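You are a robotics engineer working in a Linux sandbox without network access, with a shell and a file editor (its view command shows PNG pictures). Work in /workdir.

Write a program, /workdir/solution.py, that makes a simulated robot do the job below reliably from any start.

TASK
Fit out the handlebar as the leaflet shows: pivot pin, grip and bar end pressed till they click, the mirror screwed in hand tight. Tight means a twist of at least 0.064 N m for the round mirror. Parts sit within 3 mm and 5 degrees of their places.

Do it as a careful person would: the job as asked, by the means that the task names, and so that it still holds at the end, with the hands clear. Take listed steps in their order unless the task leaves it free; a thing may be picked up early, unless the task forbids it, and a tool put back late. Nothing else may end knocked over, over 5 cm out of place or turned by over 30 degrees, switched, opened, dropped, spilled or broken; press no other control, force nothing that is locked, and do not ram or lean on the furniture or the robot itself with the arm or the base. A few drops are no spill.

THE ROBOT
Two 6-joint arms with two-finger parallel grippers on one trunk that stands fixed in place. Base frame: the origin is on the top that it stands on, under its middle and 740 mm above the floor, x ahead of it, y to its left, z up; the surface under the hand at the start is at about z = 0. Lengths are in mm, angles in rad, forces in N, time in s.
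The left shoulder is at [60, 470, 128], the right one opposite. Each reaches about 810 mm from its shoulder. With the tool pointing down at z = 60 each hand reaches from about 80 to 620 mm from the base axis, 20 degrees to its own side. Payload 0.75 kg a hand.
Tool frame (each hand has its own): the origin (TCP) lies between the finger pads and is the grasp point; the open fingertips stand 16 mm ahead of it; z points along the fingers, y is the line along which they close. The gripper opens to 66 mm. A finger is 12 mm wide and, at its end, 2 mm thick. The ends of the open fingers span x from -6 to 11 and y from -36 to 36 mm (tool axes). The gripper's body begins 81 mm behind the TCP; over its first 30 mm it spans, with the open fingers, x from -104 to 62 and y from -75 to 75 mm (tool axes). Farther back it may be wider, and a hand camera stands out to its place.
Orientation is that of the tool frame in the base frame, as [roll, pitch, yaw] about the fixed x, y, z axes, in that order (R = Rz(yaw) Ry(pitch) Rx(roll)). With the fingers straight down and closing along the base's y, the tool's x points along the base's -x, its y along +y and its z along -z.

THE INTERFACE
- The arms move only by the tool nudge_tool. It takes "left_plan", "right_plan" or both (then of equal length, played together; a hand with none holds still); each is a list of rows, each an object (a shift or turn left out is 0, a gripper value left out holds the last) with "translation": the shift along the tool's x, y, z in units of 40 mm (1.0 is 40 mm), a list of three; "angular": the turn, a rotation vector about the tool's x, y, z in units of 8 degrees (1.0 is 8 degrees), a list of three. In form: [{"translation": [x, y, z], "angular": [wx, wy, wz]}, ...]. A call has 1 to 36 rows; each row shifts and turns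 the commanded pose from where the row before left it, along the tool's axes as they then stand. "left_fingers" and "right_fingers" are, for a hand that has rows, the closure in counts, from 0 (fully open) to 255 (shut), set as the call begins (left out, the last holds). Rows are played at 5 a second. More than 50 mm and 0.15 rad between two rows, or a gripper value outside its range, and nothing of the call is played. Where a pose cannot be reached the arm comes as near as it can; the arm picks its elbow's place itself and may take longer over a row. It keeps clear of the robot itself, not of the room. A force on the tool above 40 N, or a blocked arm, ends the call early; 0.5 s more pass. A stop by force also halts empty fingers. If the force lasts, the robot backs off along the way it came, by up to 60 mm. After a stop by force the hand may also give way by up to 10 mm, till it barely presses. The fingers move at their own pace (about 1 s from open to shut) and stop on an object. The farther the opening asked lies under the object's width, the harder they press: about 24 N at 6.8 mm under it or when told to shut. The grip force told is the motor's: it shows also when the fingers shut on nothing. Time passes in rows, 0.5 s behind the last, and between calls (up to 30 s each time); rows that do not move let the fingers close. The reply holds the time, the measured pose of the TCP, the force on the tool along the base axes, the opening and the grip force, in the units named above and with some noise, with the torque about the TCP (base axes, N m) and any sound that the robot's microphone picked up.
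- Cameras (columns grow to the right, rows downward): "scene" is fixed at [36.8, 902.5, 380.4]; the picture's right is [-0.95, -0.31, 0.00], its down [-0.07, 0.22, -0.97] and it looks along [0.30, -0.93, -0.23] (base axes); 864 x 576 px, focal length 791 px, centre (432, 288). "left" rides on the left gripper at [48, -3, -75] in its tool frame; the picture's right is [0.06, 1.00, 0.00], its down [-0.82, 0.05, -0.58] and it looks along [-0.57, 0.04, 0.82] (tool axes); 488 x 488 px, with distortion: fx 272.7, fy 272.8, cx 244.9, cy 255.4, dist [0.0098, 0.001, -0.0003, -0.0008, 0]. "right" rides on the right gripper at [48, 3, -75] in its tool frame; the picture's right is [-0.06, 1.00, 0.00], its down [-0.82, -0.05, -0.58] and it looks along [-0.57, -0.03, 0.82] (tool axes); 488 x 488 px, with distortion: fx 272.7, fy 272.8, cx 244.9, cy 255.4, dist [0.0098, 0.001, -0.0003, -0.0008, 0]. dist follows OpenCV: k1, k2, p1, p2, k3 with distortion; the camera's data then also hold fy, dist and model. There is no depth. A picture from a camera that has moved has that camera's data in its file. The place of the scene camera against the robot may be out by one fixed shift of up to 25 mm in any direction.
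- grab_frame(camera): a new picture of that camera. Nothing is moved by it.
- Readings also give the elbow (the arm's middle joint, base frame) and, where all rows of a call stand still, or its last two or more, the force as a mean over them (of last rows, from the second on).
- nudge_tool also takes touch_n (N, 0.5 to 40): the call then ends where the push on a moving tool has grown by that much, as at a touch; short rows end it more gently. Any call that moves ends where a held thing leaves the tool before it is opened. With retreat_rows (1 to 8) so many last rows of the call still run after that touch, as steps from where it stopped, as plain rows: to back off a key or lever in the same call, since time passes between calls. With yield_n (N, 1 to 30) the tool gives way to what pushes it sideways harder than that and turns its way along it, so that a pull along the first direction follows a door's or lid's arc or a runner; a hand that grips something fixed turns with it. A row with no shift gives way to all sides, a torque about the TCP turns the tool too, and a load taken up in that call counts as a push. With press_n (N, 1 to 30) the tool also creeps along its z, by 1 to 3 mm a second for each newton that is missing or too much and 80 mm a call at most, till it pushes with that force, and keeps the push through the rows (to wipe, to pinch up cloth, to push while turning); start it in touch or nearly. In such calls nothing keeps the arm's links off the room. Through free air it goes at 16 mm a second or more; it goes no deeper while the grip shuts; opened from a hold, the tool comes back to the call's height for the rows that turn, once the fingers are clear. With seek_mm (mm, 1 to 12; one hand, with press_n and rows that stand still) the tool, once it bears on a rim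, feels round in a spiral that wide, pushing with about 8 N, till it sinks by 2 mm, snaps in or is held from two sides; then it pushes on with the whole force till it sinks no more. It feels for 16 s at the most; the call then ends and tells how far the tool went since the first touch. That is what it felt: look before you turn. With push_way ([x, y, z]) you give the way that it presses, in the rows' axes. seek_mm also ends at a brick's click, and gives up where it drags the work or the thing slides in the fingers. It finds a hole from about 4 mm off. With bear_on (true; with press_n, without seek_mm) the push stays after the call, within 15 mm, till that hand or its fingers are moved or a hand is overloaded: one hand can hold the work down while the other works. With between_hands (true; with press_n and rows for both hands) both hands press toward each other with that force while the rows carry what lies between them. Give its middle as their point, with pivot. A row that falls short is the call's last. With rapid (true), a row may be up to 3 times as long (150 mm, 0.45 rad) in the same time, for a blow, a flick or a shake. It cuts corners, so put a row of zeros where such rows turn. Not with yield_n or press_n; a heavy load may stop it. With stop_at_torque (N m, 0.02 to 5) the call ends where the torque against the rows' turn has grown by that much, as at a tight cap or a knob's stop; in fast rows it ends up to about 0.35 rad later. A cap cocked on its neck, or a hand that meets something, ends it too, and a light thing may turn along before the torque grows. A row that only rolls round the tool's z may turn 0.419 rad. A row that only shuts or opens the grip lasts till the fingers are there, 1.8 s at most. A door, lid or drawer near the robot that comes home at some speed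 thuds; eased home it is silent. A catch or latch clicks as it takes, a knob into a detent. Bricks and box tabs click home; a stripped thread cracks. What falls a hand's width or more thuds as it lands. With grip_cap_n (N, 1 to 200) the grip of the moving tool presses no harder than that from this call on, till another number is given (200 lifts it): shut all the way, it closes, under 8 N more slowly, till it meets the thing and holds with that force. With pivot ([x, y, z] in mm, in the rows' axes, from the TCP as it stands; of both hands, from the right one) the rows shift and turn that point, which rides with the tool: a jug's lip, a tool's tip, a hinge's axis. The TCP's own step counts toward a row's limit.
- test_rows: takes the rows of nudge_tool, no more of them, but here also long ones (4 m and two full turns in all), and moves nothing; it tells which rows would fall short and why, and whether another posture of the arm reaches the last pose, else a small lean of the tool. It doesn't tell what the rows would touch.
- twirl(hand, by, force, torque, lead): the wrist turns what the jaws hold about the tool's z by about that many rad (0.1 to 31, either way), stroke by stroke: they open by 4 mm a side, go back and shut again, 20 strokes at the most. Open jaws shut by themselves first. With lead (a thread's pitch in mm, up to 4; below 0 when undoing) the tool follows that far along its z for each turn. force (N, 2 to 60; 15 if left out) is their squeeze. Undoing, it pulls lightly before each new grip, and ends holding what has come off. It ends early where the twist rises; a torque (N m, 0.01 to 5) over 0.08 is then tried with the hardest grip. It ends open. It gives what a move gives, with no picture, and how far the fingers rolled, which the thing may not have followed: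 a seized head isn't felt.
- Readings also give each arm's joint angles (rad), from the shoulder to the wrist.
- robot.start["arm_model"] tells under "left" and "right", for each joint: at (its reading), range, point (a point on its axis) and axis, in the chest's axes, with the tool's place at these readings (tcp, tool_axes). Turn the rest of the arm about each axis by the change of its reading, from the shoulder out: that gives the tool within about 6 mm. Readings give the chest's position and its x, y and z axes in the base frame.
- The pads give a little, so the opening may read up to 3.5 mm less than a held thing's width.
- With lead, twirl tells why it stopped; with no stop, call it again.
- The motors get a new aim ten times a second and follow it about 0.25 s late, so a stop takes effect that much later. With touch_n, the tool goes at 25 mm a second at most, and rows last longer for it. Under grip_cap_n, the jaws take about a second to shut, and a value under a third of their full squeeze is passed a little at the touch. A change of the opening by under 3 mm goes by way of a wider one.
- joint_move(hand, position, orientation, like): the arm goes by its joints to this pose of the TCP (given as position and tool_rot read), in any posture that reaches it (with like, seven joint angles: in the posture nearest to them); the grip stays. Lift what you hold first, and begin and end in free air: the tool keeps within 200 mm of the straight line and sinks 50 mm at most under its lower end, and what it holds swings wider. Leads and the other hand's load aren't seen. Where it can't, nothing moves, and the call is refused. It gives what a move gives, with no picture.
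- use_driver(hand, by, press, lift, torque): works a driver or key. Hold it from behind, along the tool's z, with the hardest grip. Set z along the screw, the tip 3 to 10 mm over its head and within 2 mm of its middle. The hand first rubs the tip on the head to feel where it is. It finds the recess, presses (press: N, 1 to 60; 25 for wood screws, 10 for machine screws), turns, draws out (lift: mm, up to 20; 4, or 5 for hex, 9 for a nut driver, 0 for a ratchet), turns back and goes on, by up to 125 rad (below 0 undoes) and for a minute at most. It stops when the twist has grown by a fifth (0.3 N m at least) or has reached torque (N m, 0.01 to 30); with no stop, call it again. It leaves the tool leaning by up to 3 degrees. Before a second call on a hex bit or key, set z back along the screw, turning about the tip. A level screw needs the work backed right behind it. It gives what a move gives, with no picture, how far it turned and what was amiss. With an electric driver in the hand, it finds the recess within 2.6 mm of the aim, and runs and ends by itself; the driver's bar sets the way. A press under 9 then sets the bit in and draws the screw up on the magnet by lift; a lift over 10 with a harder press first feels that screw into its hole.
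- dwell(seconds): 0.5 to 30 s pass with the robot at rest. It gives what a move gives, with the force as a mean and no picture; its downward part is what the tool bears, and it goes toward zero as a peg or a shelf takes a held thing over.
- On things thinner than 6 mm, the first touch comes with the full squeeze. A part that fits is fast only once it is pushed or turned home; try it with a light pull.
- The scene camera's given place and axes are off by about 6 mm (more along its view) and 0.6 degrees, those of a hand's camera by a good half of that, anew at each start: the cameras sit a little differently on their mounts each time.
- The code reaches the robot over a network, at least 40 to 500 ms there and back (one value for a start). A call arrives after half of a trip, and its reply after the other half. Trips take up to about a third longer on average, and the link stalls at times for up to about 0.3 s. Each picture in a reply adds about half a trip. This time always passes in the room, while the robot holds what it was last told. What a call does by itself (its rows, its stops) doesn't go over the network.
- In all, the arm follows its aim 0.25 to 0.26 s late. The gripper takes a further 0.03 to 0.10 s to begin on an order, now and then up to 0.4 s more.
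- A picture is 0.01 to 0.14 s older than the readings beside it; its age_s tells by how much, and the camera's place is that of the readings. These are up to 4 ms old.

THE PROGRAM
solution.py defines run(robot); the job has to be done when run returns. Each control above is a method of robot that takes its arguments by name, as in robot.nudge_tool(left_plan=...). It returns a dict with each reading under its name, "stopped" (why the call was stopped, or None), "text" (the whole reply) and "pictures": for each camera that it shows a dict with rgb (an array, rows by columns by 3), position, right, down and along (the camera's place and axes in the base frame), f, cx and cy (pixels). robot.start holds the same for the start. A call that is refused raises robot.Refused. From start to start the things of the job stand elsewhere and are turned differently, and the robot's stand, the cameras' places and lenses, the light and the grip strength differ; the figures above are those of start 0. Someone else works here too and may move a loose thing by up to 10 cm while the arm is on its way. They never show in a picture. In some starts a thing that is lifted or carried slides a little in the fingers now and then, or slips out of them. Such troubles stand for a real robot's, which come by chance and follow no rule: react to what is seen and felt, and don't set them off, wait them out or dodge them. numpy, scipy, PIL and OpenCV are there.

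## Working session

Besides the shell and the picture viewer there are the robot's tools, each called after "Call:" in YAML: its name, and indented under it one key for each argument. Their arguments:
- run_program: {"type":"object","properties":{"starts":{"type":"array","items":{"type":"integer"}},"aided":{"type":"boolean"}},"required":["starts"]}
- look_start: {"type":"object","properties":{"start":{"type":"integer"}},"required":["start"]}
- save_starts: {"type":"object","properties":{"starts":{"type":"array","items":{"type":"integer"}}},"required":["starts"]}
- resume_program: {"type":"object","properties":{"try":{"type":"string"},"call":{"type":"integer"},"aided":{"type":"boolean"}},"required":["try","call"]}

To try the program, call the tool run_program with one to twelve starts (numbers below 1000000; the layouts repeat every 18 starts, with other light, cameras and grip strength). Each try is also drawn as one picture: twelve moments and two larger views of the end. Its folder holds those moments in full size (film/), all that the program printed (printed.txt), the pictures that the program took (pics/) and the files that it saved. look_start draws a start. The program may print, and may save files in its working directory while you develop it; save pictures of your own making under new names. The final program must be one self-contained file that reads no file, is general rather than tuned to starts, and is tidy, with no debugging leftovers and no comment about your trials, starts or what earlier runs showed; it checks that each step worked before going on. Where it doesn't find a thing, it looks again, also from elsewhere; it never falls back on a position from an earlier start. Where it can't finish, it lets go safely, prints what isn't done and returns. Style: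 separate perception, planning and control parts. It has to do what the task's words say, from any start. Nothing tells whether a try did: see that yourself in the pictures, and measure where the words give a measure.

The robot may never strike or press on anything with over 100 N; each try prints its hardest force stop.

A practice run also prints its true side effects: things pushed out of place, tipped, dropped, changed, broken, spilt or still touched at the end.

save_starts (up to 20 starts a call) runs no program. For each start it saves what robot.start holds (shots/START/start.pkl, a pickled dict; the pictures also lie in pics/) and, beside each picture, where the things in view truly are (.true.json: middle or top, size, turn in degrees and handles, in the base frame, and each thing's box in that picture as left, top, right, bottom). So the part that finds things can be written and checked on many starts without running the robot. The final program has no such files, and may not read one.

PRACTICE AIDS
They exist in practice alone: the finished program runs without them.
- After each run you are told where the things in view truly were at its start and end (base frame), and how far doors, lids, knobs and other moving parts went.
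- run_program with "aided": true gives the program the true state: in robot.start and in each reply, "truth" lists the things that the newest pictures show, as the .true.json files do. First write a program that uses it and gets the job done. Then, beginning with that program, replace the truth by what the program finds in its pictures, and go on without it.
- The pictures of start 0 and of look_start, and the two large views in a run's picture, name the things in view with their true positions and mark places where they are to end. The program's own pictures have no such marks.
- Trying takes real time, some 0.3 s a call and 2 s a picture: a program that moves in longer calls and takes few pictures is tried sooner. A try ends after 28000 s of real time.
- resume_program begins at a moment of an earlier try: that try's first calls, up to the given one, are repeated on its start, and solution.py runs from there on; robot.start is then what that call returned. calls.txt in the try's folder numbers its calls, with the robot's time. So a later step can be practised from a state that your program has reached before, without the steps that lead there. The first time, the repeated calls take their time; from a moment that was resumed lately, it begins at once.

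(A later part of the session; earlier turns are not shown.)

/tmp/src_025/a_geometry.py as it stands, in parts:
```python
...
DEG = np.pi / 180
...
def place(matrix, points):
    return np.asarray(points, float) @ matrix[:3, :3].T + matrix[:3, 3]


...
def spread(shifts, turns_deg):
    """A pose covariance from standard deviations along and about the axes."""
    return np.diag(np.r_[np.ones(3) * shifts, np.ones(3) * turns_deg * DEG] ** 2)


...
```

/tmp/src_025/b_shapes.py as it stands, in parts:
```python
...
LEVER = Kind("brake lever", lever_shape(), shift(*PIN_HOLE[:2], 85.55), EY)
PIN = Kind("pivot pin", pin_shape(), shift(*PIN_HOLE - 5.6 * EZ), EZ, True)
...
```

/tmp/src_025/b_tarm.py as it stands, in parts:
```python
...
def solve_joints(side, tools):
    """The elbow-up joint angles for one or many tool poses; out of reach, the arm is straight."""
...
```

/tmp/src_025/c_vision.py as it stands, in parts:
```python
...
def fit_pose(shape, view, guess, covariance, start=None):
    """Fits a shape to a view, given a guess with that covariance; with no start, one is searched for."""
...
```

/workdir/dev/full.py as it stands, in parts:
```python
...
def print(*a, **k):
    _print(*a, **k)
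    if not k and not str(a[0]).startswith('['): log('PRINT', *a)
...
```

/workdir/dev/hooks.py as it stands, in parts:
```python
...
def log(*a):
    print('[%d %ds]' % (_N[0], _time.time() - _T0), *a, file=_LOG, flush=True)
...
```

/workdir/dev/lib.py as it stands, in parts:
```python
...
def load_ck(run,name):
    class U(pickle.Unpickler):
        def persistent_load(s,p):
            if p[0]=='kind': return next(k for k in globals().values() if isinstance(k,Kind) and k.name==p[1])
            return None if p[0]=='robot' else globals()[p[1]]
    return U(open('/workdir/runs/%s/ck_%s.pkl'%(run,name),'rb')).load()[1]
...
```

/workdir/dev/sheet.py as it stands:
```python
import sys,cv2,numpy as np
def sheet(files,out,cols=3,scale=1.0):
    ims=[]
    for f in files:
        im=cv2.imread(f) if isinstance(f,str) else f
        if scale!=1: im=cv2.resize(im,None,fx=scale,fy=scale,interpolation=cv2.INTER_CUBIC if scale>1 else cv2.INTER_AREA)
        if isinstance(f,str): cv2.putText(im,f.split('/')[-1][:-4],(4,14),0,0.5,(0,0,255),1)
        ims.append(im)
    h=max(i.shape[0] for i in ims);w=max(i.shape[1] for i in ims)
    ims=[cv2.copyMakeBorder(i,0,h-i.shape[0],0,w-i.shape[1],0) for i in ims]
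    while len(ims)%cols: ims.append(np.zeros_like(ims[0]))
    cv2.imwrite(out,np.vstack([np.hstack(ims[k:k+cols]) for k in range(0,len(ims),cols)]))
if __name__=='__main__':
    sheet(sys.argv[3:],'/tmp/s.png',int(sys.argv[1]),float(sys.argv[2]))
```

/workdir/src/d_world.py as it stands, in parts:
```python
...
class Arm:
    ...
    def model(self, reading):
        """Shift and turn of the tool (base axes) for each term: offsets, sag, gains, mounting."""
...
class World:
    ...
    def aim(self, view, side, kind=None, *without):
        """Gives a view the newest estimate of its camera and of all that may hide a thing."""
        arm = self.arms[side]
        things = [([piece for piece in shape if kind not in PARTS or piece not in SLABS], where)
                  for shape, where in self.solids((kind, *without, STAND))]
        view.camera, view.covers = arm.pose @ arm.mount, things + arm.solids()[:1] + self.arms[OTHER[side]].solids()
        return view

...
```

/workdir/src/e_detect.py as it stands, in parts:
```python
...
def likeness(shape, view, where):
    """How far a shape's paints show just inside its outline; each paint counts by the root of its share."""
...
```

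```bash
cd /workdir; python dev/sheet.py 3 0.5 runs/027_start40/ov/{015_l,018_l,027_l,055_l,222_l,225_l}.jpg; sed -n 1,149p src/e_detect.py
```

```text
# ======================================================================================
# Perception: finding things whose place is not known
# ======================================================================================

WEAK_MERIT, FAIR_MERIT, SURE_MERIT = 0.33, 0.48, 0.6
BENCH = np.array([[20.0, -600], [650, 600]])


@dataclass(eq=False)
class Rest:
    """A way in which a thing may lie: its pose over a spot on the table, and how loosely that holds."""
    pose: np.ndarray
    level: float                # the height at which most of its outline lies
    height_doubt: float = STANDING[0]
    tilt_doubt: float = STANDING[1]
    swing: float = np.pi        # how far it may be turned either way; 0 where a turn does not show
    steady: bool = True         # whether it may be laid on the mat like that

    def covariance(self, across, yaw_deg):
        doubts = spread([across, across, self.height_doubt], [self.tilt_doubt, self.tilt_doubt, yaw_deg])
        return carried(doubts, self.pose)


def lying(height, turn=np.eye(4), centre=(0, 0, 0), height_doubt=6.0, tilt_doubt=8.0, steady=True):
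    return Rest(shift(z=height) @ turn @ shift(*-np.array(centre)), height, height_doubt, tilt_doubt, steady=steady)


def upright(height, level, turn=np.eye(4), height_doubt=BOARD_TOP / 2, tilt_doubt=0.5, steady=False):
    return Rest(shift(z=height + BOARD_TOP / 2) @ turn, level + BOARD_TOP / 2, height_doubt, tilt_doubt, 0, steady)


RESTS = {STUB: [Rest(np.eye(4), 14)], LEVER_BOARD: [Rest(np.eye(4), BOARD_TOP)],
         GRIP_BOARD: [Rest(np.eye(4), BOARD_TOP)], LEAFLET: [Rest(np.eye(4), 5, swing=0.6)],
         LEVER: [lying(15, spin(EX, flip), (73, 14, 0), 8, 9) for flip in (0, np.pi)],
         PIN: [upright(16.5, 29), lying(9, spin(EY, 84 * DEG)), upright(16.5, 8, spin(EX, np.pi))],
         RING: [upright(2.5, 4, spin(EY, -np.pi / 2), 6, 12, steady=True), lying(26, steady=False)],
         TUBE: [lying(23), upright(59.5, 5, spin(EY, -np.pi / 2))],
         GRIP: [lying(27), upright(59, 5, spin(EY, -np.pi / 2))],
         PLUG: [lying(22, tilt_doubt=10), upright(28, 18, spin(EY, np.pi / 2))],
         MIRROR: [lying(11, spin(EX, side * np.pi / 2), (0, 0, 90)) for side in (-1, 1)]}


@functools.lru_cache(maxsize=None)
def appearance(kind):
    """A thing's shape with the parts that belong on it."""
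    return kind.shape + [Piece(place(where, piece.points), piece.paint, piece.trust, piece.crease.any())
                         for part, (board, where) in HOLDERS.items() if board is kind for piece in part.shape]


@functools.lru_cache(maxsize=None)
def slices(kind, rest):
    """The outline from above and the paint of each piece that lies near a rest's level, lowest first."""
    if kind is LEAFLET:
        return [(np.array([[0, -210], [40, -210], [40, 210], [0, 210]]), "paper")]
    found = []
    for piece in appearance(kind):
        points = place(rest.pose, piece.points)
        low, high = points[:, 2].min(), points[:, 2].max()
        if piece.paint and low < rest.level + 12 and (high < rest.level + 60 or not rest.swing):
            found.append((high, points[ConvexHull(points[:, :2]).vertices, :2], piece.paint))
    return [entry[1:] for entry in sorted(found, key=lambda entry: entry[0])]


def template(outlines, yaw, scale, half):
    """Kernels that answer to a top view: one for each paint, and two for its outline."""
    paints = sorted({paint for _, paint in outlines})
    labels = np.zeros((2 * half + 1,) * 2, np.uint8)
    for corners, paint in outlines:
        pixels = corners @ rotation(EZ * yaw)[:2, :2].T / scale + half
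        cv2.fillConvexPoly(labels, np.round(pixels * 16).astype(np.int32), paints.index(paint) + 1, shift=4)
    kernels, disc = {}, cv2.getStructuringElement(cv2.MORPH_ELLIPSE, (9, 9))
    for index, paint in enumerate(paints):
        mask = (labels == index + 1).astype(np.float32)
        inner, halo = mask - cv2.erode(mask, disc), cv2.dilate(mask, disc) - mask
        kernels[paint] = inner - halo * inner.sum() / max(halo.sum(), 1)
    total = sum(np.maximum(kernel, 0).sum() for kernel in kernels.values())
    edges = edge_field(cv2.GaussianBlur((labels > 0).astype(np.float32), (0, 0), 0.6), 0.02)
    edges /= np.linalg.norm(edges, axis=2).sum()
    return {paint: kernel / total for paint, kernel in kernels.items()} | {0: edges[..., 0], 1: edges[..., 1]}


def level_maps(view, level, scale, paints):
    """The picture laid out on a level, less what shows known things: its corner, paint odds and edge field."""
    eye = view.camera[:3, 3]
    frame = view.on_level(np.array(list(itertools.product((0, 0.5, 1), repeat=2))) * view.size, level)[:, :2]
    low = np.max([frame.min(0), eye[:2] - 1.3 * eye[2], BENCH[0]], axis=0)
    high = np.min([frame.max(0), eye[:2] + 1.3 * eye[2], BENCH[1]], axis=0)
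    x, y = np.meshgrid(*(np.arange(a, max(a, b) + 9 * scale, scale) for a, b in zip(low, high)))
    points = np.dstack([x, y, np.full(x.shape, level)])
    pixels, ground = view.pixels(points), eye + (points[1::3, 1::3] - eye) * eye[2] / (eye[2] - level)
    masked = hidden_from(eye, ground.reshape(-1, 3), view.covers, 2.5).reshape(ground.shape[:2]).astype(np.float32)
    shown = (view.inside(pixels) * (cv2.resize(masked, x.shape[::-1]) < 0.3)).astype(np.float32)
    maps = {paint: (view.sample(view.painted(paint), pixels) - 0.5) * shown for paint in paints}
    edges = edge_field(np.log(view.sample(view.smooth, pixels) + 25), 0.003) * cv2.erode(shown, None)[..., None]
    edges = cv2.GaussianBlur(edges, (0, 0), 1.2)
    return low, maps | {0: edges[..., 0], 1: edges[..., 1]}


def proposals(view, kind, rest, count=4):
    """The best spots (score, flat pose) for a thing that lies in a certain way."""
    outlines = slices(kind, rest)
    radius = max(np.linalg.norm(corners, axis=1).max() for corners, _ in outlines)
    scale = np.clip(radius / 45, 1.2, 4)
    corner, maps = level_maps(view, rest.level, scale, {paint for _, paint in outlines})
    yaws = np.linspace(-rest.swing, rest.swing, int(0.5 * rest.swing * radius / scale) + 1, endpoint=False)
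    half, (rows, columns) = int(radius / scale) + 6, maps[0].shape
    size = [fft.next_fast_len(max(length + half, 2 * half + 1), True) for length in (rows, columns)]
    spectra = {key: fft.rfft2(image, size) for key, image in maps.items()}
    scores = np.array([fft.irfft2(sum(spectra[key] * fft.rfft2(kernel[::-1, ::-1], size)
                                      for key, kernel in template(outlines, yaw, scale, half).items()), size)
                       for yaw in yaws])[:, half:half + rows, half:half + columns]
    found = []
    for _ in range(count):
        turn, row, column = np.unravel_index(scores.argmax(), scores.shape)
        found.append((scores.max(), flat_pose(*corner + scale * np.array([column, row]), yaws[turn])))
        alike = np.abs(wrap(yaws - yaws[turn])) < 35 * DEG
        scores[alike, max(row - 15, 0):row + 16, max(column - 15, 0):column + 16] = -1
    return found


def likeness(shape, view, where):
    """How far a shape's paints show just inside its outline; each paint counts by the root of its share."""
    edges = outline(shape, where, view)
    if len(edges) < 8:
        return 0.0
    to_camera = inverse(view.camera) @ where
    pixels, normals = edge_normals(view, to_camera, edges)
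    inner = pixels + 2 * normals * inward_signs(shape, view, to_camera, edges, pixels, normals)[:, None]
    paints = np.array([piece.paint or "" for piece in shape])[edges.piece]
    odds = [view.sample(view.painted(paint), inner[paints == paint][None])[0] for paint in set(paints) - {""}]
    return np.average([values.mean() for values in odds], weights=[len(values) ** 0.5 for values in odds])


@dataclass
class Sighting:
    merit: float
    support: float
    view: View
    side: str
    rest: Rest
    spot: np.ndarray
    pose: np.ndarray


def sightings(world, view, side, kind):
    """The places in a view where a thing may be, the most likely first. The world's belief stays as it is."""
    found, arm, shape = [], world.arms[side], appearance(kind)
    world.aim(view, side, kind, *(part for part in PARTS if world[part].parent is world[kind]))
    bare = copy.copy(view)
```

View /tmp/s.png

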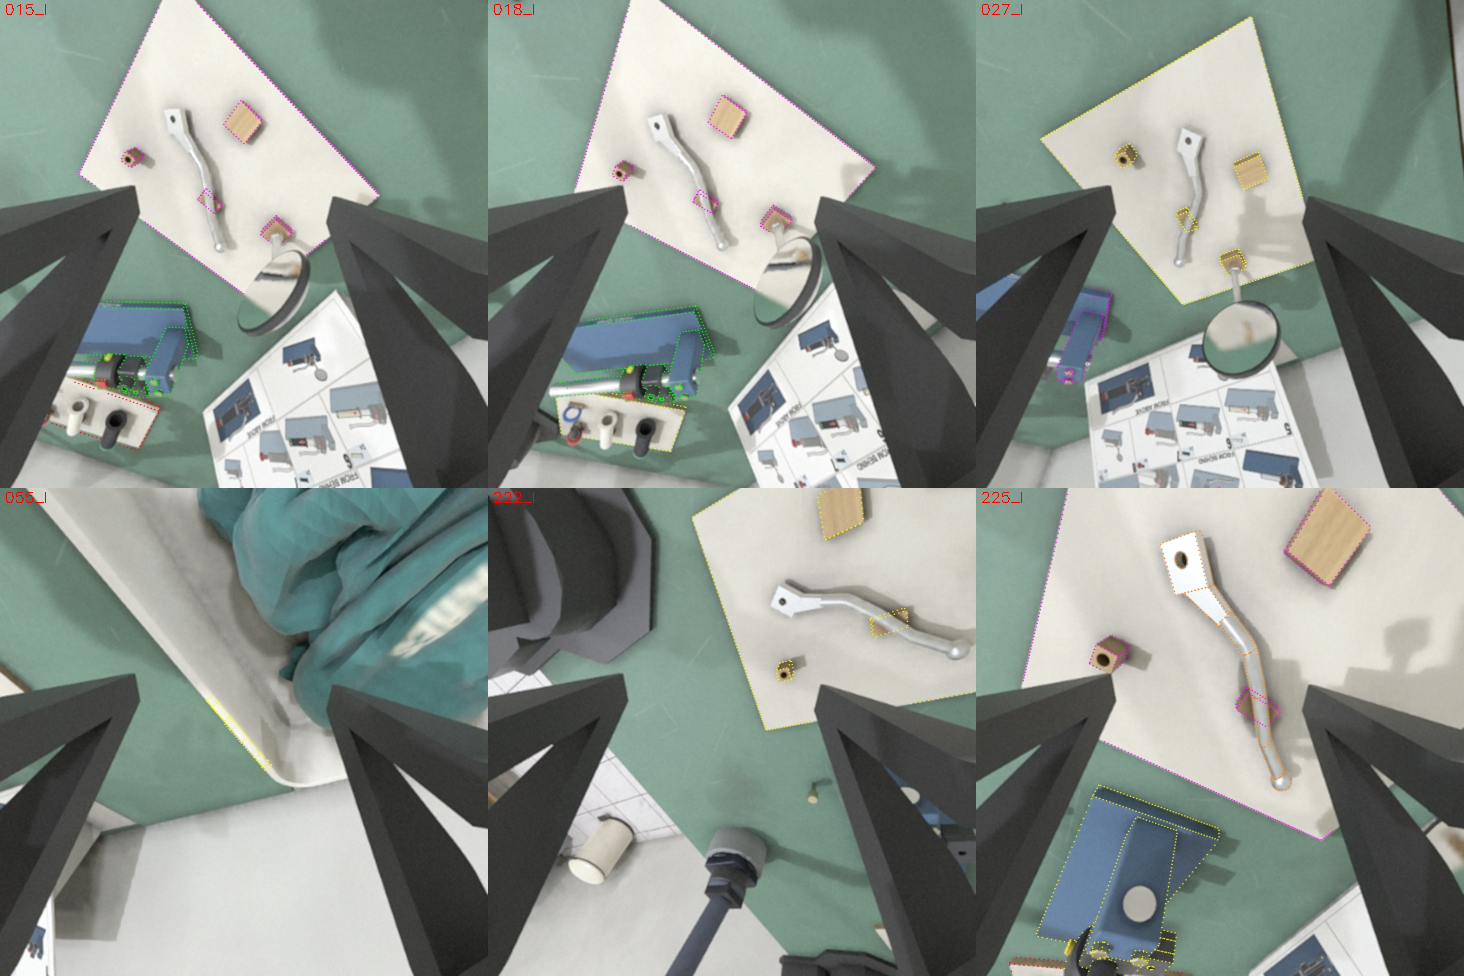

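```bash
cd /workdir; cat dev/lib.py; sed -n 1,130p src/c_vision.py
```

```text
import sys,pickle,json,time,glob; sys.path.insert(0,'/workdir/dev')
for _f in sorted(glob.glob('/workdir/src/*.py')): exec(compile(open(_f).read(),_f,'exec'))
from sheet import sheet
from scipy.optimize import least_squares
cv2.setNumThreads(1)
np.set_printoptions(suppress=True,linewidth=200,precision=2)
class NS:
    def __init__(s,P): s.__dict__.update(P)
def draw(view,items,scale=2,crop=None,gamma=.75):
    im=(255*(np.clip(view.rgb[...,::-1],0,255)/255)**gamma).astype('uint8')
    im=cv2.resize(im,None,fx=scale,fy=scale,interpolation=cv2.INTER_CUBIC); allp=[]
    for k,(shape,where) in enumerate(items):
        e=outline(shape,where,view,3.0); px=view.pixels(place(where,e.points)); allp.append(px)
        for u in (px+.5)*scale-.5: cv2.circle(im,tuple(np.round(u*16).astype(int)),12,[(0,255,255),(255,0,255),(0,255,0),(0,128,255),(255,255,0)][k%5],-1,cv2.LINE_AA,4)
    if crop:
        px=np.vstack(allp); c=(px.min(0)+px.max(0))/2 if len(px) else np.array([244,244])
        if not np.isscalar(crop): c=view.pixels(np.array(crop[1],float)); crop=crop[0]
        a=np.clip(c-crop/2,0,view.size-crop).astype(int)*scale; im=im[a[1]:a[1]+crop*scale,a[0]:a[0]+crop*scale]
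    return im
def load_start(s): return pickle.load(open(f'/workdir/shots/{s}/start.pkl','rb'))
def truth(s):
    T={}
    for f in glob.glob(f'/workdir/shots/{s}/pics/*.true.json'): T.update({t['name']:t for t in json.load(open(f))['things']})
    return T
def labels(view,items):
    """per-pixel name of the nearest piece's (kind,paint)"""
    ys,xs=np.mgrid[0:488,0:488]; rays=view.rays(np.c_[xs.ravel(),ys.ravel()]); eye=view.camera[:3,3]
    best=np.full(len(rays),1e9); lab=np.zeros(len(rays),int); names=[None]
    for name,shape,where in items:
        back=inverse(where); e=place(back,eye); R=rays@back[:3,:3].T; Rn=R/np.linalg.norm(R,axis=1)[:,None]
        for pc in shape:
            c=pc.centre-e; near=np.flatnonzero(np.linalg.norm(c)**2-np.maximum(Rn@c,0)**2<pc.radius**2)
            st=pc.planes[:,:3]@e+pc.planes[:,3]; sl=R[near]@pc.planes[:,:3].T; cut=-st/np.where(abs(sl)<1e-9,1e-9,sl)
            en=np.where(sl<0,cut,0).max(1,initial=0); lv=np.where(sl>=0,cut,1e9).min(1,initial=1e9); hit=(en<lv)&(en<best[near])
            names.append((name,pc.paint)); best[near[hit]]=en[hit]; lab[near[hit]]=len(names)-1
    return lab.reshape(488,488),names
TN={'handlebar stub':STUB,'lever board':LEVER_BOARD,'grip board':GRIP_BOARD}
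def put_truth(w,T):
    for n,k in TN.items():
        if n in T: w.put(k,flat_pose(*T[n]['centre'][:2],T[n]['yaw']*DEG),flat_spread(3,1))
    for k,(b,p) in HOLDERS.items():
        if w[b].known: w.put(k,w[b].pose@p,spread(1,.7),w[b])
    if 'pivot pin' in T: w.put(PIN,shift(*T['pivot pin']['centre']),spread([3,3,.7],.2))
    if 'brake lever' in T:
        t=T['brake lever']; w.put(LEVER,flat_pose(*t['centre'][:2],t['yaw']*DEG,t['centre'][2])@shift(-73,-14,0),spread([3,3,2],[2+t['tilt']*.7,1.5+t['tilt']*.3,1.5]))
    if 'handlebar leaflet' in T:
        t=T['handlebar leaflet']; w.put(LEAFLET,flat_pose(*t['centre'][:2],(t['yaw']+90)*DEG)@shift(-96.5),flat_spread(3,1))
def load_ck(run,name):
    class U(pickle.Unpickler):
        def persistent_load(s,p):
            if p[0]=='kind': return next(k for k in globals().values() if isinstance(k,Kind) and k.name==p[1])
            return None if p[0]=='robot' else globals()[p[1]]
    return U(open('/workdir/runs/%s/ck_%s.pkl'%(run,name),'rb')).load()[1]
KINDS={k.name:k for k in list(globals().values()) if isinstance(k,Kind)}
def load_view(run,tag,start_n=0):
    """a logged view (ov/TAG.pkl) with its picture from pics/"""
    d=pickle.load(open(f'/workdir/runs/{run}/ov/{tag}.pkl','rb')); pic=dict(d['picture'])
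    import PIL.Image
    f=d.get('file')
    if f is None:
        c=[g for g in sorted(glob.glob(f'/workdir/runs/{run}/pics/*_{d["side"]}.json')) if np.allclose(json.load(open(g))['position'],pic['position'],atol=.06)]
        f=c[0][:-5]+'.png'
    pic['rgb']=np.array(PIL.Image.open(f).convert('RGB'))
    a=d['arms'][d['side']]; v=View(pic,a[0]@d['mount'],balance=d['balance'])
    v.covers=[(gripper_shape(round(a[1])),a[0])]; v.bodies=d['bodies']; v.arms=d['arms']; v.side=d['side']
    return v
def survey_views(s,run='021'):
    st,data,T=pickle.load(open(glob.glob(f'/workdir/runs/{run}*_start{s}/survey.pkl')[0],'rb'))
    w=World(st); steps=[(st,{k:st['pictures'][k] for k in SHOULDERS})]+data
    return w,steps,T
def ortho(view,z=0,x=(-100,900),y=(-800,700),mm=2.5):
    X,Y=np.meshgrid(np.arange(x[1],x[0],-mm),np.arange(y[1],y[0],-mm),indexing='ij'); P=np.dstack([X,Y,np.full(X.shape,z)])
    loc=place(inverse(view.camera),P); px=view.project(loc); im=view.sample(view.rgb,px); im[loc[...,2]<20]=0
    return np.clip(im,0,255).astype('uint8')[...,::-1]
class Plan2D:
    """top view: robot at the bottom, its left to the left"""
    def __init__(s,k=.8): s.k=k; s.im=np.full((int(700*k),int(900*k),3),255,'uint8')
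    def px(s,q): q=np.array(q)[...,:2]; return np.round(np.stack([450-q[...,1],680-q[...,0]],-1)*s.k).astype('int32')
    def shape(s,shape,where,c=(0,0,0)):
        for p in shape:
            q=place(where,p.points)[:,:2]; cv2.polylines(s.im,[s.px(q[ConvexHull(q).vertices])],True,c,1,cv2.LINE_AA)
    def line(s,q,c): cv2.polylines(s.im,[s.px(q)],False,c,2,cv2.LINE_AA); cv2.circle(s.im,tuple(s.px(q[0])),4,c,-1)
    def world(s,w):
        for k,b in w.bodies.items():
            if b.known and k is not STAND: s.shape(k.shape,b.pose)


# ======================================================================================
# Perception: pictures and the fitting of shapes to their edges
# ======================================================================================

# Ranges of log(red / green), log(blue / green) and log(brightness / the mat's) for each paint.
MAT_COLOUR = np.array([95.0, 126.0, 109.0])
PAINTS = {"mat": [(-0.33, -0.2), (-0.19, -0.08), (-0.7, 0.2)],
          "navy": [(-0.32, -0.15), (0.11, 0.3), (-1.1, 0.2)],
          "blue": [(-0.5, -0.12), (0.24, 0.6), (-1.0, 0.5)],
          "red": [(0.5, 1.15), (-0.15, 0.0), (-0.7, 0.3)],
          "yellow": [(0.0, 0.25), (-1.5, -0.6), (-0.3, 0.6)],
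          "mint": [(-0.47, -0.32), (-0.17, -0.08), (0.15, 0.6)],
          "brass": [(-0.12, 0.08), (-0.42, -0.24), (-0.6, 0.6)],
          "wood": [(0.13, 0.23), (-0.42, -0.22), (-0.9, 0.45)],
          "cream": [(-0.03, 0.05), (-0.11, 0.03), (0.2, 0.9)],
          "board": [(-0.01, 0.05), (-0.13, -0.04), (0.0, 0.8)],
          "paper": [(-0.03, 0.04), (-0.05, 0.05), (0.3, 0.95)],
          "steel": [(-0.07, 0.01), (-0.045, 0.05), (-0.3, 0.9)],
          "black": [(-0.12, 0.05), (-0.08, 0.1), (-3.0, -0.2)]}
PAINT_SLACK = (0.04, 0.04, 0.12)
TELLING_PAINTS = ("blue", "red", "brass", "black", "cream")
WIDTH_BIAS, SHIFT_BIAS = 0.4, 0.2       # pixels


def paint_odds(colours, paint):
    """How well balanced colours agree with a paint, from 0 to 1."""
    red, green, blue = (np.log(colours[..., i] + 8) for i in range(3))
    values = red - green, blue - green, np.log((colours.mean(axis=-1) + 8) / (MAT_COLOUR.mean() + 8))
    excess = sum(((value - np.clip(value, *limits)) / slack) ** 2
                 for value, limits, slack in zip(values, PAINTS[paint], PAINT_SLACK))
    return np.exp(-0.5 * excess).astype(np.float32)


def colour_balance(picture):
    """The gains that give the green mat its standard colour."""
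    colours = cv2.blur(picture["rgb"], (5, 5))[::3, ::3].reshape(-1, 3).astype(float)
    red, green, blue = colours.T
    mat = colours[(green > 1.15 * red) & (green > 1.08 * blue) & (green > 40)]
    if len(mat) < 300:
        return np.ones(3)
    return MAT_COLOUR / np.median(mat[mat[:, 1] >= np.median(mat[:, 1])], axis=0)


def edge_field(image, floor):
    """The doubled angle of the gradient of an image with channels, saturating with contrast."""
    gx, gy = (np.atleast_3d(cv2.Sobel(image, -1, dx, 1 - dx, scale=0.125)) for dx in (1, 0))
    xx, yy, xy = (gx * gx).sum(2), (gy * gy).sum(2), (gx * gy).sum(2)
    return np.dstack([xx - yy, 2 * xy]) / (xx + yy + floor)[..., None]


def hidden_from(eye, points, covers, grow=1.2):
    """Which points lie behind one of the covering solids."""
    result = np.zeros(len(points), bool)
    for shape, where in covers:
        back = inverse(where)
        local_eye, local = place(back, eye), place(back, points)
        for piece in shape:
            if piece.paint:
                result |= piece.hides(local_eye, local, grow)
    return result


class View:
    """One picture, the pose of its camera in the base frame, and what hides parts of it."""

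    def __init__(self, picture, camera, covers=(), balance=(1, 1, 1)):
        self.rgb = picture["rgb"].astype(np.float32) * np.float32(balance)
        self.smooth = cv2.GaussianBlur(self.rgb, (0, 0), 0.7)
        self.focal = np.array([picture["f"], picture.get("fy", picture["f"])])
        self.middle = np.array([picture["cx"], picture["cy"]]) - 0.5
        self.lens = np.array(picture.get("dist", np.zeros(5)), float)
        self.size = np.array(self.rgb.shape[1::-1])
        self.camera, self.covers = camera, list(covers)
        self._directions, self._paints = {}, {}

    def project(self, points):
        """Pixels of points given in the camera's frame."""
        depth = np.maximum(points[..., 2], 5.0)
        x, y = np.clip(points[..., 0] / depth, -3, 3), np.clip(points[..., 1] / depth, -3, 3)
        k1, k2, p1, p2, k3 = self.lens
        r2 = np.minimum(x * x + y * y, 2.0)
        gain = 1 + r2 * (k1 + r2 * (k2 + r2 * k3))
        bent = [x * gain + 2 * p1 * x * y + p2 * (r2 + 2 * x * x),
                y * gain + 2 * p2 * x * y + p1 * (r2 + 2 * y * y)]
        return np.stack(bent, axis=-1) * self.focal + self.middle

    def pixels(self, points):
        return self.project(place(inverse(self.camera), points))

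    def rays(self, pixels):
        """Directions in the base frame through pixels."""
        matrix = np.array([[self.focal[0], 0, self.middle[0]], [0, self.focal[1], self.middle[1]], EZ])
        flat = cv2.undistortPoints(np.asarray(pixels, float).reshape(-1, 1, 2), matrix, self.lens)[:, 0]
        return np.c_[flat, np.ones(len(flat))] @ self.camera[:3, :3].T

    def on_level(self, pixels, z):
        rays, eye = self.rays(pixels), self.camera[:3, 3]
        return eye + rays * ((z - eye[2]) / np.minimum(rays[:, 2], -0.02))[:, None]

    def inside(self, pixels, margin=3):
        return np.all((pixels > margin) & (pixels < self.size - 1 - margin), axis=-1)

    def hidden(self, points):
        return hidden_from(self.camera[:3, 3], points, self.covers)

    @staticmethod
    def sample(image, pixels):
        pixels = pixels.astype(np.float32)
        return cv2.remap(image, pixels[..., 0], pixels[..., 1], cv2.INTER_LINEAR,
                         borderMode=cv2.BORDER_CONSTANT)

    def painted(self, paint):
        if paint not in self._paints:
            self._paints[paint] = paint_odds(self.smooth, paint)
        return self._paints[paint]

    def directions(self, blur):
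        if not self._directions:
            self._directions[0] = edge_field(np.log(cv2.GaussianBlur(self.rgb, (0, 0), 1.0) + 25), 0.003)
        if blur not in self._directions:
            self._directions[blur] = cv2.GaussianBlur(self._directions[0], (0, 0), blur)
        return self._directions[blur]


@dataclass
class Outline:
    """Points on the visible edges of a shape, in the shape's frame."""
    points: np.ndarray
```

```bash
cd /workdir; grep -v "call " runs/027_start41/log.txt | sed -n '/STEP find the stub/,/> enter/p' | grep -v -E "see .* (stub|board)|> park|settle|> overview" | cut -c1-150 | head -45; ls dev
```

```text
[12 53s] STEP find the stub and the boards True sim 21 s cpu 10 s
[12 53s] checkpoint 1
[12 53s] > find brake lever
[15 75s]   sightings 015_l brake lever ['0.39 [351. 369.] r0', '0.16 [426. 197.] r1', '0.15 [251. 288.] r0']
[15 75s] > confirm brake lever
[18 99s]   sightings 018_l brake lever ['0.45 [348. 363.] r0', '0.27 [346. 394.] r0', '0.23 [356. 344.] r1']
[22 124s]   sightings 022_l brake lever ['0.46 [355. 372.] r0', '0.26 [321. 402.] r0', '0.20 [319. 423.] r1']
[25 148s]   sightings 025_l brake lever ['0.48 [349. 374.] r0', '0.39 [338. 597.] r1', '0.34 [336. 595.] r0']
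[25 148s] > confirm brake lever
[28 167s]   sightings 028_l brake lever ['0.37 [350. 371.] r0', '0.25 [347. 369.] r1', '0.21 [332. 367.] r1']
[31 187s]   sightings 031_l brake lever ['0.40 [351. 363.] r0', '0.21 [334. 357.] r1', '0.19 [338. 359.] r0']
[31 187s] > confirm brake lever
[34 206s]   sightings 034_l brake lever ['0.23 [416. 605.] r0', '0.22 [477. 605.] r0', '0.19 [305. 607.] r0']
[37 230s]   sightings 037_l brake lever ['0.15 [300. 614.] r0', '0.15 [376. 614.] r1', '0.15 [344. 614.] r0']
[40 247s]   sightings 040_l brake lever ['0.17 [525. 288.] r1', '0.16 [508. 288.] r1', '0.15 [508. 288.] r0']
[43 259s]   sightings 043_l brake lever ['0.26 [465. 615.] r0', '0.21 [361. 615.] r0', '0.21 [392. 615.] r0']
[46 268s]   sightings 046_l brake lever ['0.47 [349. 361.] r0', '0.16 [428. 221.] r0', '0.15 [430. 414.] r0']
[49 275s]   sightings 049_l brake lever ['0.55 [351. 363.] r0', '0.16 [377. 220.] r0', '0.15 [347. 220.] r0']
[49 275s] > confirm brake lever
[52 284s]   sightings 052_l brake lever ['0.42 [344. 364.] r0', '0.22 [352. 349.] r1', '0.16 [327. 225.] r1']
[56 303s]   sightings 056_l brake lever ['0.47 [353. 376.] r0', '0.29 [355. 370.] r1', '0.26 [321. 395.] r0']
[59 313s]   sightings 059_l brake lever ['0.35 [349. 376.] r0', '0.18 [429. 197.] r0', '0.16 [503. 333.] r0']
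[62 323s]   sightings 062_l brake lever ['0.43 [549. 604.] r1', '0.33 [583. 604.] r1', '0.26 [545. 604.] r0']
[62 323s] > confirm brake lever
[65 338s]   sightings 065_l brake lever ['0.26 [541. 612.] r1', '0.25 [543. 595.] r0', '0.25 [543. 612.] r0']
[68 353s]   sightings 068_l brake lever ['0.53 [584. 587.] r1', '0.52 [596. 585.] r0', '0.48 [548. 587.] r1']
[68 353s]   see 068_l brake lever OK sup 0.75 n 114 like 0.92  moved [ 5.9 50.3 29.4] [ 43.6   6.  -11. ]
[68 353s] > find pivot pin
[71 367s]   sightings 071_l pivot pin ['0.86 [525. 303.] r0', '0.59 [526. 303.] r1', '0.45 [532. 295.] r2']
[71 367s] > confirm pivot pin
[74 384s]   sightings 074_l pivot pin ['0.82 [528. 303.] r0', '0.64 [525. 295.] r2', '0.46 [525. 285.] r1']
[74 384s]   see 074_l pivot pin OK sup 0.90 n 40 like 0.82  moved [-0.1 -0.5 -1.8] [-0.1 -0.1 -0. ]
[74 384s] STEP find the loose parts True sim 194 s cpu 74 s
[74 384s] checkpoint 2
[74 384s] > arrange_stub
[74 386s] > slide_stub
[93 448s] STEP turn the stub to the arms True sim 239 s cpu 79 s
[93 448s] checkpoint 3
[93 448s] > locate brake lever
[93 448s] > study brake lever
[96 458s]   see 096_l brake lever NO sup 0.22 n 182 like 0.00 S moved [0. 0. 0.] [0. 0. 0.]
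[96 458s]   see 096_l brake lever NO sup 0.22 n 183 like 0.00 S moved [0. 0. 0.] [0. 0. 0.]
[96 459s]   sightings 096_l brake lever ['0.18 [523. 591.] r0', '0.18 [575. 595.] r1', '0.17 [551. 613.] r0']
[100 474s]   see 100_l brake lever NO sup 0.16 n 207 like 0.00 S moved [0. 0. 0.] [0. 0. 0.]
[100 474s]   see 100_l brake lever NO sup 0.32 n 198 like 0.35 S moved [0. 0. 0.] [0. 0. 0.]
arm_err.py
base0.py
cal_parts.py
cal_stub.py
calfn.py
calib.py
det0.py
det1.py
dry.py
dry2.py
dryall.sh
explore6.py
full.py
hooks.py
inhand.py
k0.py
kin0.py
lib.py
names.py
old_h_skills.txt
sheet.py
slide0.py
stub.pkl
x1.py
x2.py
x3.py
x4.py
x5.py
x6.py
x7.py
x8.py
zoom.py
```

```bash
cd /workdir; cat > dev/levset.py <<'EOF'
# labelled views of the lever where it first lies
from lib import *
import re,os,PIL.Image
def build():
    out=[]
    for d in sorted(glob.glob('/workdir/runs/02[457]_start*')):
        run=os.path.basename(d); L=[l for l in open(d+'/log.txt') if ' call ' not in l]
        if not os.path.exists(d+'/ck_3.pkl'): continue
        end=next((i for i,l in enumerate(L) if 'settle left' in l and any('> take' in m and 'lever' in m for m in L[:i])),None)
        if end is None: continue
        n3=int(re.match(r'\[(\d+)',next(l for l in L if 'checkpoint 3' in l)).group(1))
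        tags=[]
        for l in L[:end]:
            m=re.search(r'(?:sightings|see) (\d+_[lr]) (brake lever|pivot pin)',l)
            if m and m.group(1) not in tags: tags.append(m.group(1))
        last=[re.search(r'see (\d+_[lr]) brake lever OK',l).group(1) for l in L[:end] if re.search(r'see \d+_[lr] brake lever OK',l)][-1]
        ref=pickle.load(open(f'{d}/ov/{last}.pkl','rb'))['bodies']['brake lever']
        pics={}
        for g in glob.glob(d+'/pics/*_*.json'):
            if 'true' not in g and int(os.path.basename(g).split('_')[0])<400: pics[g]=np.array(json.load(open(g))['position'])
        for t in tags:
            v=pickle.load(open(f'{d}/ov/{t}.pkl','rb'))
            f=[g for g,p in pics.items() if np.allclose(p,v['picture']['position'],atol=.06)]
            if f: out.append(dict(run=run,tag=t,ck='1' if int(t[:3])<=n3 else '3',ref=ref,file=f[0][:-5]+'.png',v=v))
    pickle.dump(out,open('/workdir/dev/levset.pkl','wb')); print(len(out))
_W={}
def setup(e):
    key=(e['run'],e['ck'])
    if key not in _W: _W.clear(); _W[key]=load_ck(*key).world
    w=_W[key]; v=e['v']
    for k in (LEVER,PIN): w[k].local=None
    for s,a in w.arms.items():
        a.reading=v['arms'][s][2]; a.width=v['arms'][s][1]; a.joints=solve_joints(s,a.reading); a._model=a.model(a.reading)
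    pic=dict(v['picture']); pic['rgb']=np.array(PIL.Image.open(e['file']).convert('RGB'))
    view=w.view(v['side'],pic); w.aim(view,v['side'],LEVER)
    return w,view,v['side']
if __name__=='__main__':
    build(); S=pickle.load(open('/workdir/dev/levset.pkl','rb'))
    for e in S:
        w,view,side=setup(e); f=fit_pose(LEVER.shape,view,e['ref'],spread(5,2.5))
        e['oracle']=(f.support,f.count,f.pose,likeness(LEVER.shape,view,f.pose))
    pickle.dump(S,open('/workdir/dev/levset.pkl','wb'))
    for run in sorted({e['run'] for e in S}):
        E=[e for e in S if e['run']==run]; r=E[0]['ref']
        print(run,len(E),sum(e['oracle'][0]>.55 and e['oracle'][1]>70 for e in E),place(r,(73,14,0)).round(),'pitch %.0f roll %.0f'%(np.arcsin(r[2,0])/DEG,np.arcsin(r[2,1])/DEG), 'up' if r[2,2]>0 else 'flipped')
EOF
cd dev; OMP_NUM_THREADS=1 python levset.py; sed -n 130,326p ../src/c_vision.py
```

```text
346
024_start11 7 6 [353. 267.  12.] pitch 1 roll -1 up
024_start12 6 5 [248. 261.  15.] pitch -0 roll 2 up
024_start13 6 5 [195. 352.  13.] pitch -1 roll 2 up
024_start14 8 6 [196. 301.  13.] pitch 0 roll -1 up
024_start15 6 5 [390. 403.  14.] pitch 1 roll 1 up
024_start16 7 6 [302. 421.  13.] pitch 0 roll -2 up
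024_start17 15 7 [414. 141.  12.] pitch -5 roll 4 up
024_start2 6 4 [234. 331.  11.] pitch -6 roll 11 up
024_start4 48 18 [305. 272.  22.] pitch -0 roll 22 up
024_start6 6 4 [202. 257.  12.] pitch -6 roll 10 up
024_start8 6 3 [159. 257.   8.] pitch 1 roll -7 up
024_start9 9 5 [255. 389.  15.] pitch -1 roll 4 up
025_start0 6 4 [168. 173.   5.] pitch 1 roll 1 up
025_start12 6 5 [247. 261.  16.] pitch -0 roll 1 up
025_start14 7 5 [197. 300.  13.] pitch -0 roll 0 up
025_start2 7 5 [234. 328.  14.] pitch -8 roll 7 up
025_start4 9 6 [305. 270.  21.] pitch -0 roll 22 up
025_start5 8 6 [348. 365.  21.] pitch -4 roll 10 up
027_start36 6 4 [169. 172.   6.] pitch 2 roll 0 up
027_start37 12 11 [159. 289.  13.] pitch -0 roll 22 up
027_start38 7 6 [235. 331.   8.] pitch -7 roll 7 up
027_start39 7 5 [167. 160.   1.] pitch -1 roll -2 up
027_start40 63 21 [307. 272.  22.] pitch -0 roll 23 up
027_start41 28 18 [350. 367.  24.] pitch -5 roll 14 up
027_start42 7 7 [209. 259.  12.] pitch -6 roll 10 up
027_start43 7 6 [257. 337.  16.] pitch -4 roll 16 up
027_start44 13 3 [145. 326.   5.] pitch 1 roll 1 up
027_start45 11 9 [257. 390.  15.] pitch 0 roll 1 up
027_start46 6 5 [144. 172.   8.] pitch 1 roll -6 up
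027_start47 6 6 [347. 267.  14.] pitch 2 roll -2 up
    points: np.ndarray
    tangents: np.ndarray
    trust: np.ndarray
    piece: np.ndarray

    def __getitem__(self, index):
        return Outline(*(values[index] for values in vars(self).values()))

    def __len__(self):
        return len(self.points)


def outline(shape, where, view, spacing=4.0):
    """Samples the edges of a shape that a view shows, about every so many pixels."""
    to_camera = inverse(view.camera) @ where
    eye = inverse(to_camera)[:3, 3]
    rows = [np.zeros((0, 8))]
    for index, piece in enumerate(shape):
        if not piece.trust:
            continue
        first, second = (faces[:, :3] @ eye + faces[:, 3] > 0 for faces in (piece.first, piece.second))
        ends = piece.ends[(first != second) | (piece.crease & first)]
        if not len(ends):
            continue
        start, end = piece.points[ends[:, 0]], piece.points[ends[:, 1]]
        sight = (start + end) / 2 - eye
        lengths = np.linalg.norm(np.cross(end - start, sight), axis=1) / np.sum(sight ** 2, axis=1)
        marks = np.cumsum(lengths) * view.focal[0]
        step = min(spacing, marks[-1] / 12)
        at = np.arange(step / 2, marks[-1], step)
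        edge = np.searchsorted(marks, at)
        share = 1 - (marks[edge] - at) / (lengths[edge] * view.focal[0])
        along = (end - start)[edge]
        rows.append(np.c_[start[edge] + along * share[:, None], along / np.linalg.norm(along, axis=1)[:, None],
                          np.full(len(at), piece.trust), np.full(len(at), index)])
    rows = np.vstack(rows)
    found = Outline(rows[:, :3], rows[:, 3:6], rows[:, 6], rows[:, 7].astype(int))
    local = place(to_camera, found.points)
    found = found[(local[:, 2] > 20) & view.inside(view.project(local))]
    seen = ~view.hidden(place(where, found.points))
    sight = eye - found.points
    lifted = found.points + 0.3 * sight / np.linalg.norm(sight, axis=1)[:, None]
    for index, piece in enumerate(shape):
        if piece.paint:
            seen &= ~piece.hides(eye, lifted, -0.1) | (found.piece == index)
    return found[seen]


def edge_normals(view, to_camera, edges):
    pixels = view.project(place(to_camera, edges.points))
    along = view.project(place(to_camera, edges.points + 0.1 * edges.tangents)) - pixels
    along /= np.linalg.norm(along, axis=1)[:, None] + 1e-9
    return pixels, np.c_[-along[:, 1], along[:, 0]]


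def inward_signs(shape, view, to_camera, edges, pixels, normals):
    """1 where a sample's normal points into its piece, else -1."""
    middles = view.project(place(to_camera, [piece.centre for piece in shape]))[edges.piece]
    return np.sign(np.sum((middles - pixels) * normals, axis=1))


def edge_peaks(view, pixels, normals, reach):
    """Offsets and strengths of the colour edges on a short line across each sample."""
    offsets = np.arange(-reach - 1, reach + 1.01, 0.5)
    line = pixels[:, None] + normals[:, None] * offsets[:, None]
    along = np.c_[normals[:, 1], -normals[:, 0]][:, None]
    profile = sum(view.sample(view.smooth, line + along * side) for side in (-1.3, 0, 1.3)) / 3
    slope = np.linalg.norm(profile[:, 3:] - profile[:, :-3], axis=2) / 1.5
    level = (profile[:, 3:] + profile[:, :-3]).mean(axis=2) / 2 + 25
    before, middle, after = slope[:, :-2], slope[:, 1:-1], slope[:, 2:]
    peak = (middle > before) & (middle >= after)
    fine = 0.25 * (before - after) / np.minimum(before - 2 * middle + after, -1e-6)
    contrast = (middle / level[:, 1:-1]) ** 2
    strength = np.where(peak, contrast / (contrast + 0.06 ** 2), 0)
    best = np.argsort(-strength, axis=1)[:, :4]
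    where = offsets[1:-4] + 0.75 + np.clip(fine, -0.5, 0.5)
    return np.take_along_axis(where, best, 1), np.take_along_axis(strength, best, 1)


@dataclass
class Fit:
    """A fitted pose, its covariance in its own axes, and how well the picture bears it out."""
    pose: np.ndarray
    covariance: np.ndarray
    support: float = 0.0
    count: int = 0
    searched: bool = False      # whether it was picked from a wide field, where chance matches are likelier
    taken: bool = False


def field_scores(view, edges, poses, blur):
    """How well the edge field follows an outline at each of many poses."""
    to_camera = inverse(view.camera) @ poses
    turns = to_camera[:, :3, :3].transpose(0, 2, 1)
    local = edges.points @ turns + to_camera[:, None, :3, 3]
    heading = edges.tangents @ turns
    tx, ty = (heading[..., i] * local[..., 2] - heading[..., 2] * local[..., i] for i in (0, 1))
    seen = view.sample(view.directions(blur), view.project(local))
    match = (seen[..., 0] * (ty * ty - tx * tx) - seen[..., 1] * 2 * tx * ty) / (tx * tx + ty * ty + 1e-9)
    return match @ edges.trust / edges.trust.sum()


def step_poses(steps):
    poses = np.tile(np.eye(4), (len(steps), 1, 1))
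    poses[:, :3, :3], poses[:, :3, 3] = Rotation.from_rotvec(steps[:, 3:]).as_matrix(), steps[:, :3]
    return poses


def search_pose(shape, view, guess, covariance):
    """Coarse alignment: a population of poses drawn round the guess closes in on the edge field."""
    edges = outline(shape, guess, view, 6.0)
    if len(edges) < 8:
        return guess
    edges = edges[::len(edges) // 200 + 1]
    random, weights = np.random.default_rng(0), np.linalg.inv(covariance)
    elite = np.zeros((1, 6))
    steps = random.multivariate_normal(np.zeros(6), covariance, 1500, method="cholesky")
    for blur, scale in ((3, 0.5), (3, 0.35), (2, 0.25), (2, 0.15), (1, 0.1), (1, 0.05), (1, 0)):
        steps = np.vstack([elite, steps])
        scores = field_scores(view, edges, guess @ step_poses(steps), blur)
        scores -= 0.002 * np.sum(steps @ weights * steps, axis=1)
        elite = steps[np.argsort(-scores)[:25]]
        around = 0.3 * np.cov(elite.T) + 0.5 * scale ** 2 * covariance + 1e-9 * covariance
        steps = np.repeat(elite, 16, 0) + random.multivariate_normal(np.zeros(6), around, 400, method="eigh")
    return guess @ step_pose(elite[0])


def match_edges(shape, view, where, reach):
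    """The outline at a pose, the nearby edges, and how each sample moves with the pose."""
    edges = outline(shape, where, view)
    to_camera = inverse(view.camera) @ where
    pixels, normals = edge_normals(view, to_camera, edges)
    if len(edges) < 8:
        return None
    moved = [view.project(place(to_camera, edges.points + 0.01 * axis)) - pixels for axis in np.eye(3)]
    pull = np.stack([np.sum(step * normals, axis=1) for step in moved], axis=1) / 0.01
    offsets, strengths = edge_peaks(view, pixels, normals, reach)
    inward = inward_signs(shape, view, to_camera, edges, pixels, normals)
    for index, piece in enumerate(shape):
        own = edges.piece == index
        if piece.paint in TELLING_PAINTS and own.any():
            inner = pixels[own, None] + normals[own, None] * (offsets[own] + 1.8 * inward[own, None])[..., None]
            strengths[own] *= 0.2 + 0.8 * view.sample(view.painted(piece.paint), inner)
    return edges, np.c_[pull, np.cross(edges.points, pull), edge_biases(edges, inward, normals)], offsets, strengths


def soft_match(offsets, strengths, expected, width):
    """Each sample's most likely edge offset and the belief in it."""
    misses = offsets - expected[:, None]
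    odds = strengths * np.exp(-0.5 * (misses / width) ** 2)
    total = odds.sum(axis=1)
    return np.sum(odds * offsets, axis=1) / (total + 1e-9), total / (total + 0.25)


def edge_biases(edges, inward, normals):
    """How each sample moves if its piece shows a little wider or shifted, as light and blur make it."""
    own = edges.piece[:, None] == np.unique(edges.piece)
    return np.hstack([own * (WIDTH_BIAS * inward[:, None]), *(own * (SHIFT_BIAS * normals[:, [i]]) for i in (0, 1))])


def fit_pose(shape, view, guess, covariance, start=None):
    """Fits a shape to a view, given a guess with that covariance; with no start, one is searched for."""
    where = search_pose(shape, view, guess, covariance) if start is None else start
    for reach, widths in ((6, (2.5, 2, 1.5, 1.2)), (4, (1.2, 1, 0.8)), (3, (0.8, 0.7, 0.7))):
        matches = match_edges(shape, view, where, reach)
        if matches is None:
            return Fit(guess, covariance)
        edges, slopes, offsets, strengths = matches
        prior, step, back = np.eye(slopes.shape[1]), np.zeros(slopes.shape[1]), np.zeros(slopes.shape[1])
        prior[:6, :6], back[:6] = np.linalg.inv(covariance), step_between(where, guess)
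        for width in widths:
            target, belief = soft_match(offsets, strengths, slopes @ step, width)
            weighted = slopes.T * (belief * edges.trust / (width + 0.3) ** 2)
            posterior = np.linalg.inv(weighted @ slopes + prior)
            step = posterior @ (weighted @ target + prior @ back)
        where = where @ step_pose(step[:6])
    return Fit(where, posterior[:6, :6], np.average(belief, weights=edges.trust) / 0.8, len(edges))


def best_fit(shape, view, guess, covariance):
    """Fits from the guess, and also by a search where the guess may be some pixels off."""
    fit = fit_pose(shape, view, guess, covariance, guess)
    corners = np.vstack([piece.points[::len(piece.points) // 4] for piece in shape])
    pixels = view.pixels(place(guess, corners))
    shown = view.inside(pixels, -50)
    if not shown.any():
        return fit
    moved = [view.pixels(place(guess @ step_pose(step), corners[shown])) for step in np.linalg.cholesky(covariance).T]
    doubt = np.sqrt(np.sum(np.square(moved - pixels[shown]), axis=(0, 2))).mean()
    if doubt > 2.5 or (doubt > 1 and fit.support < 0.7):
        other = fit_pose(shape, view, guess, covariance)
        if other.support > fit.support + 0.01:
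            fit = other
    fit.searched = doubt > 8
    return fit
```

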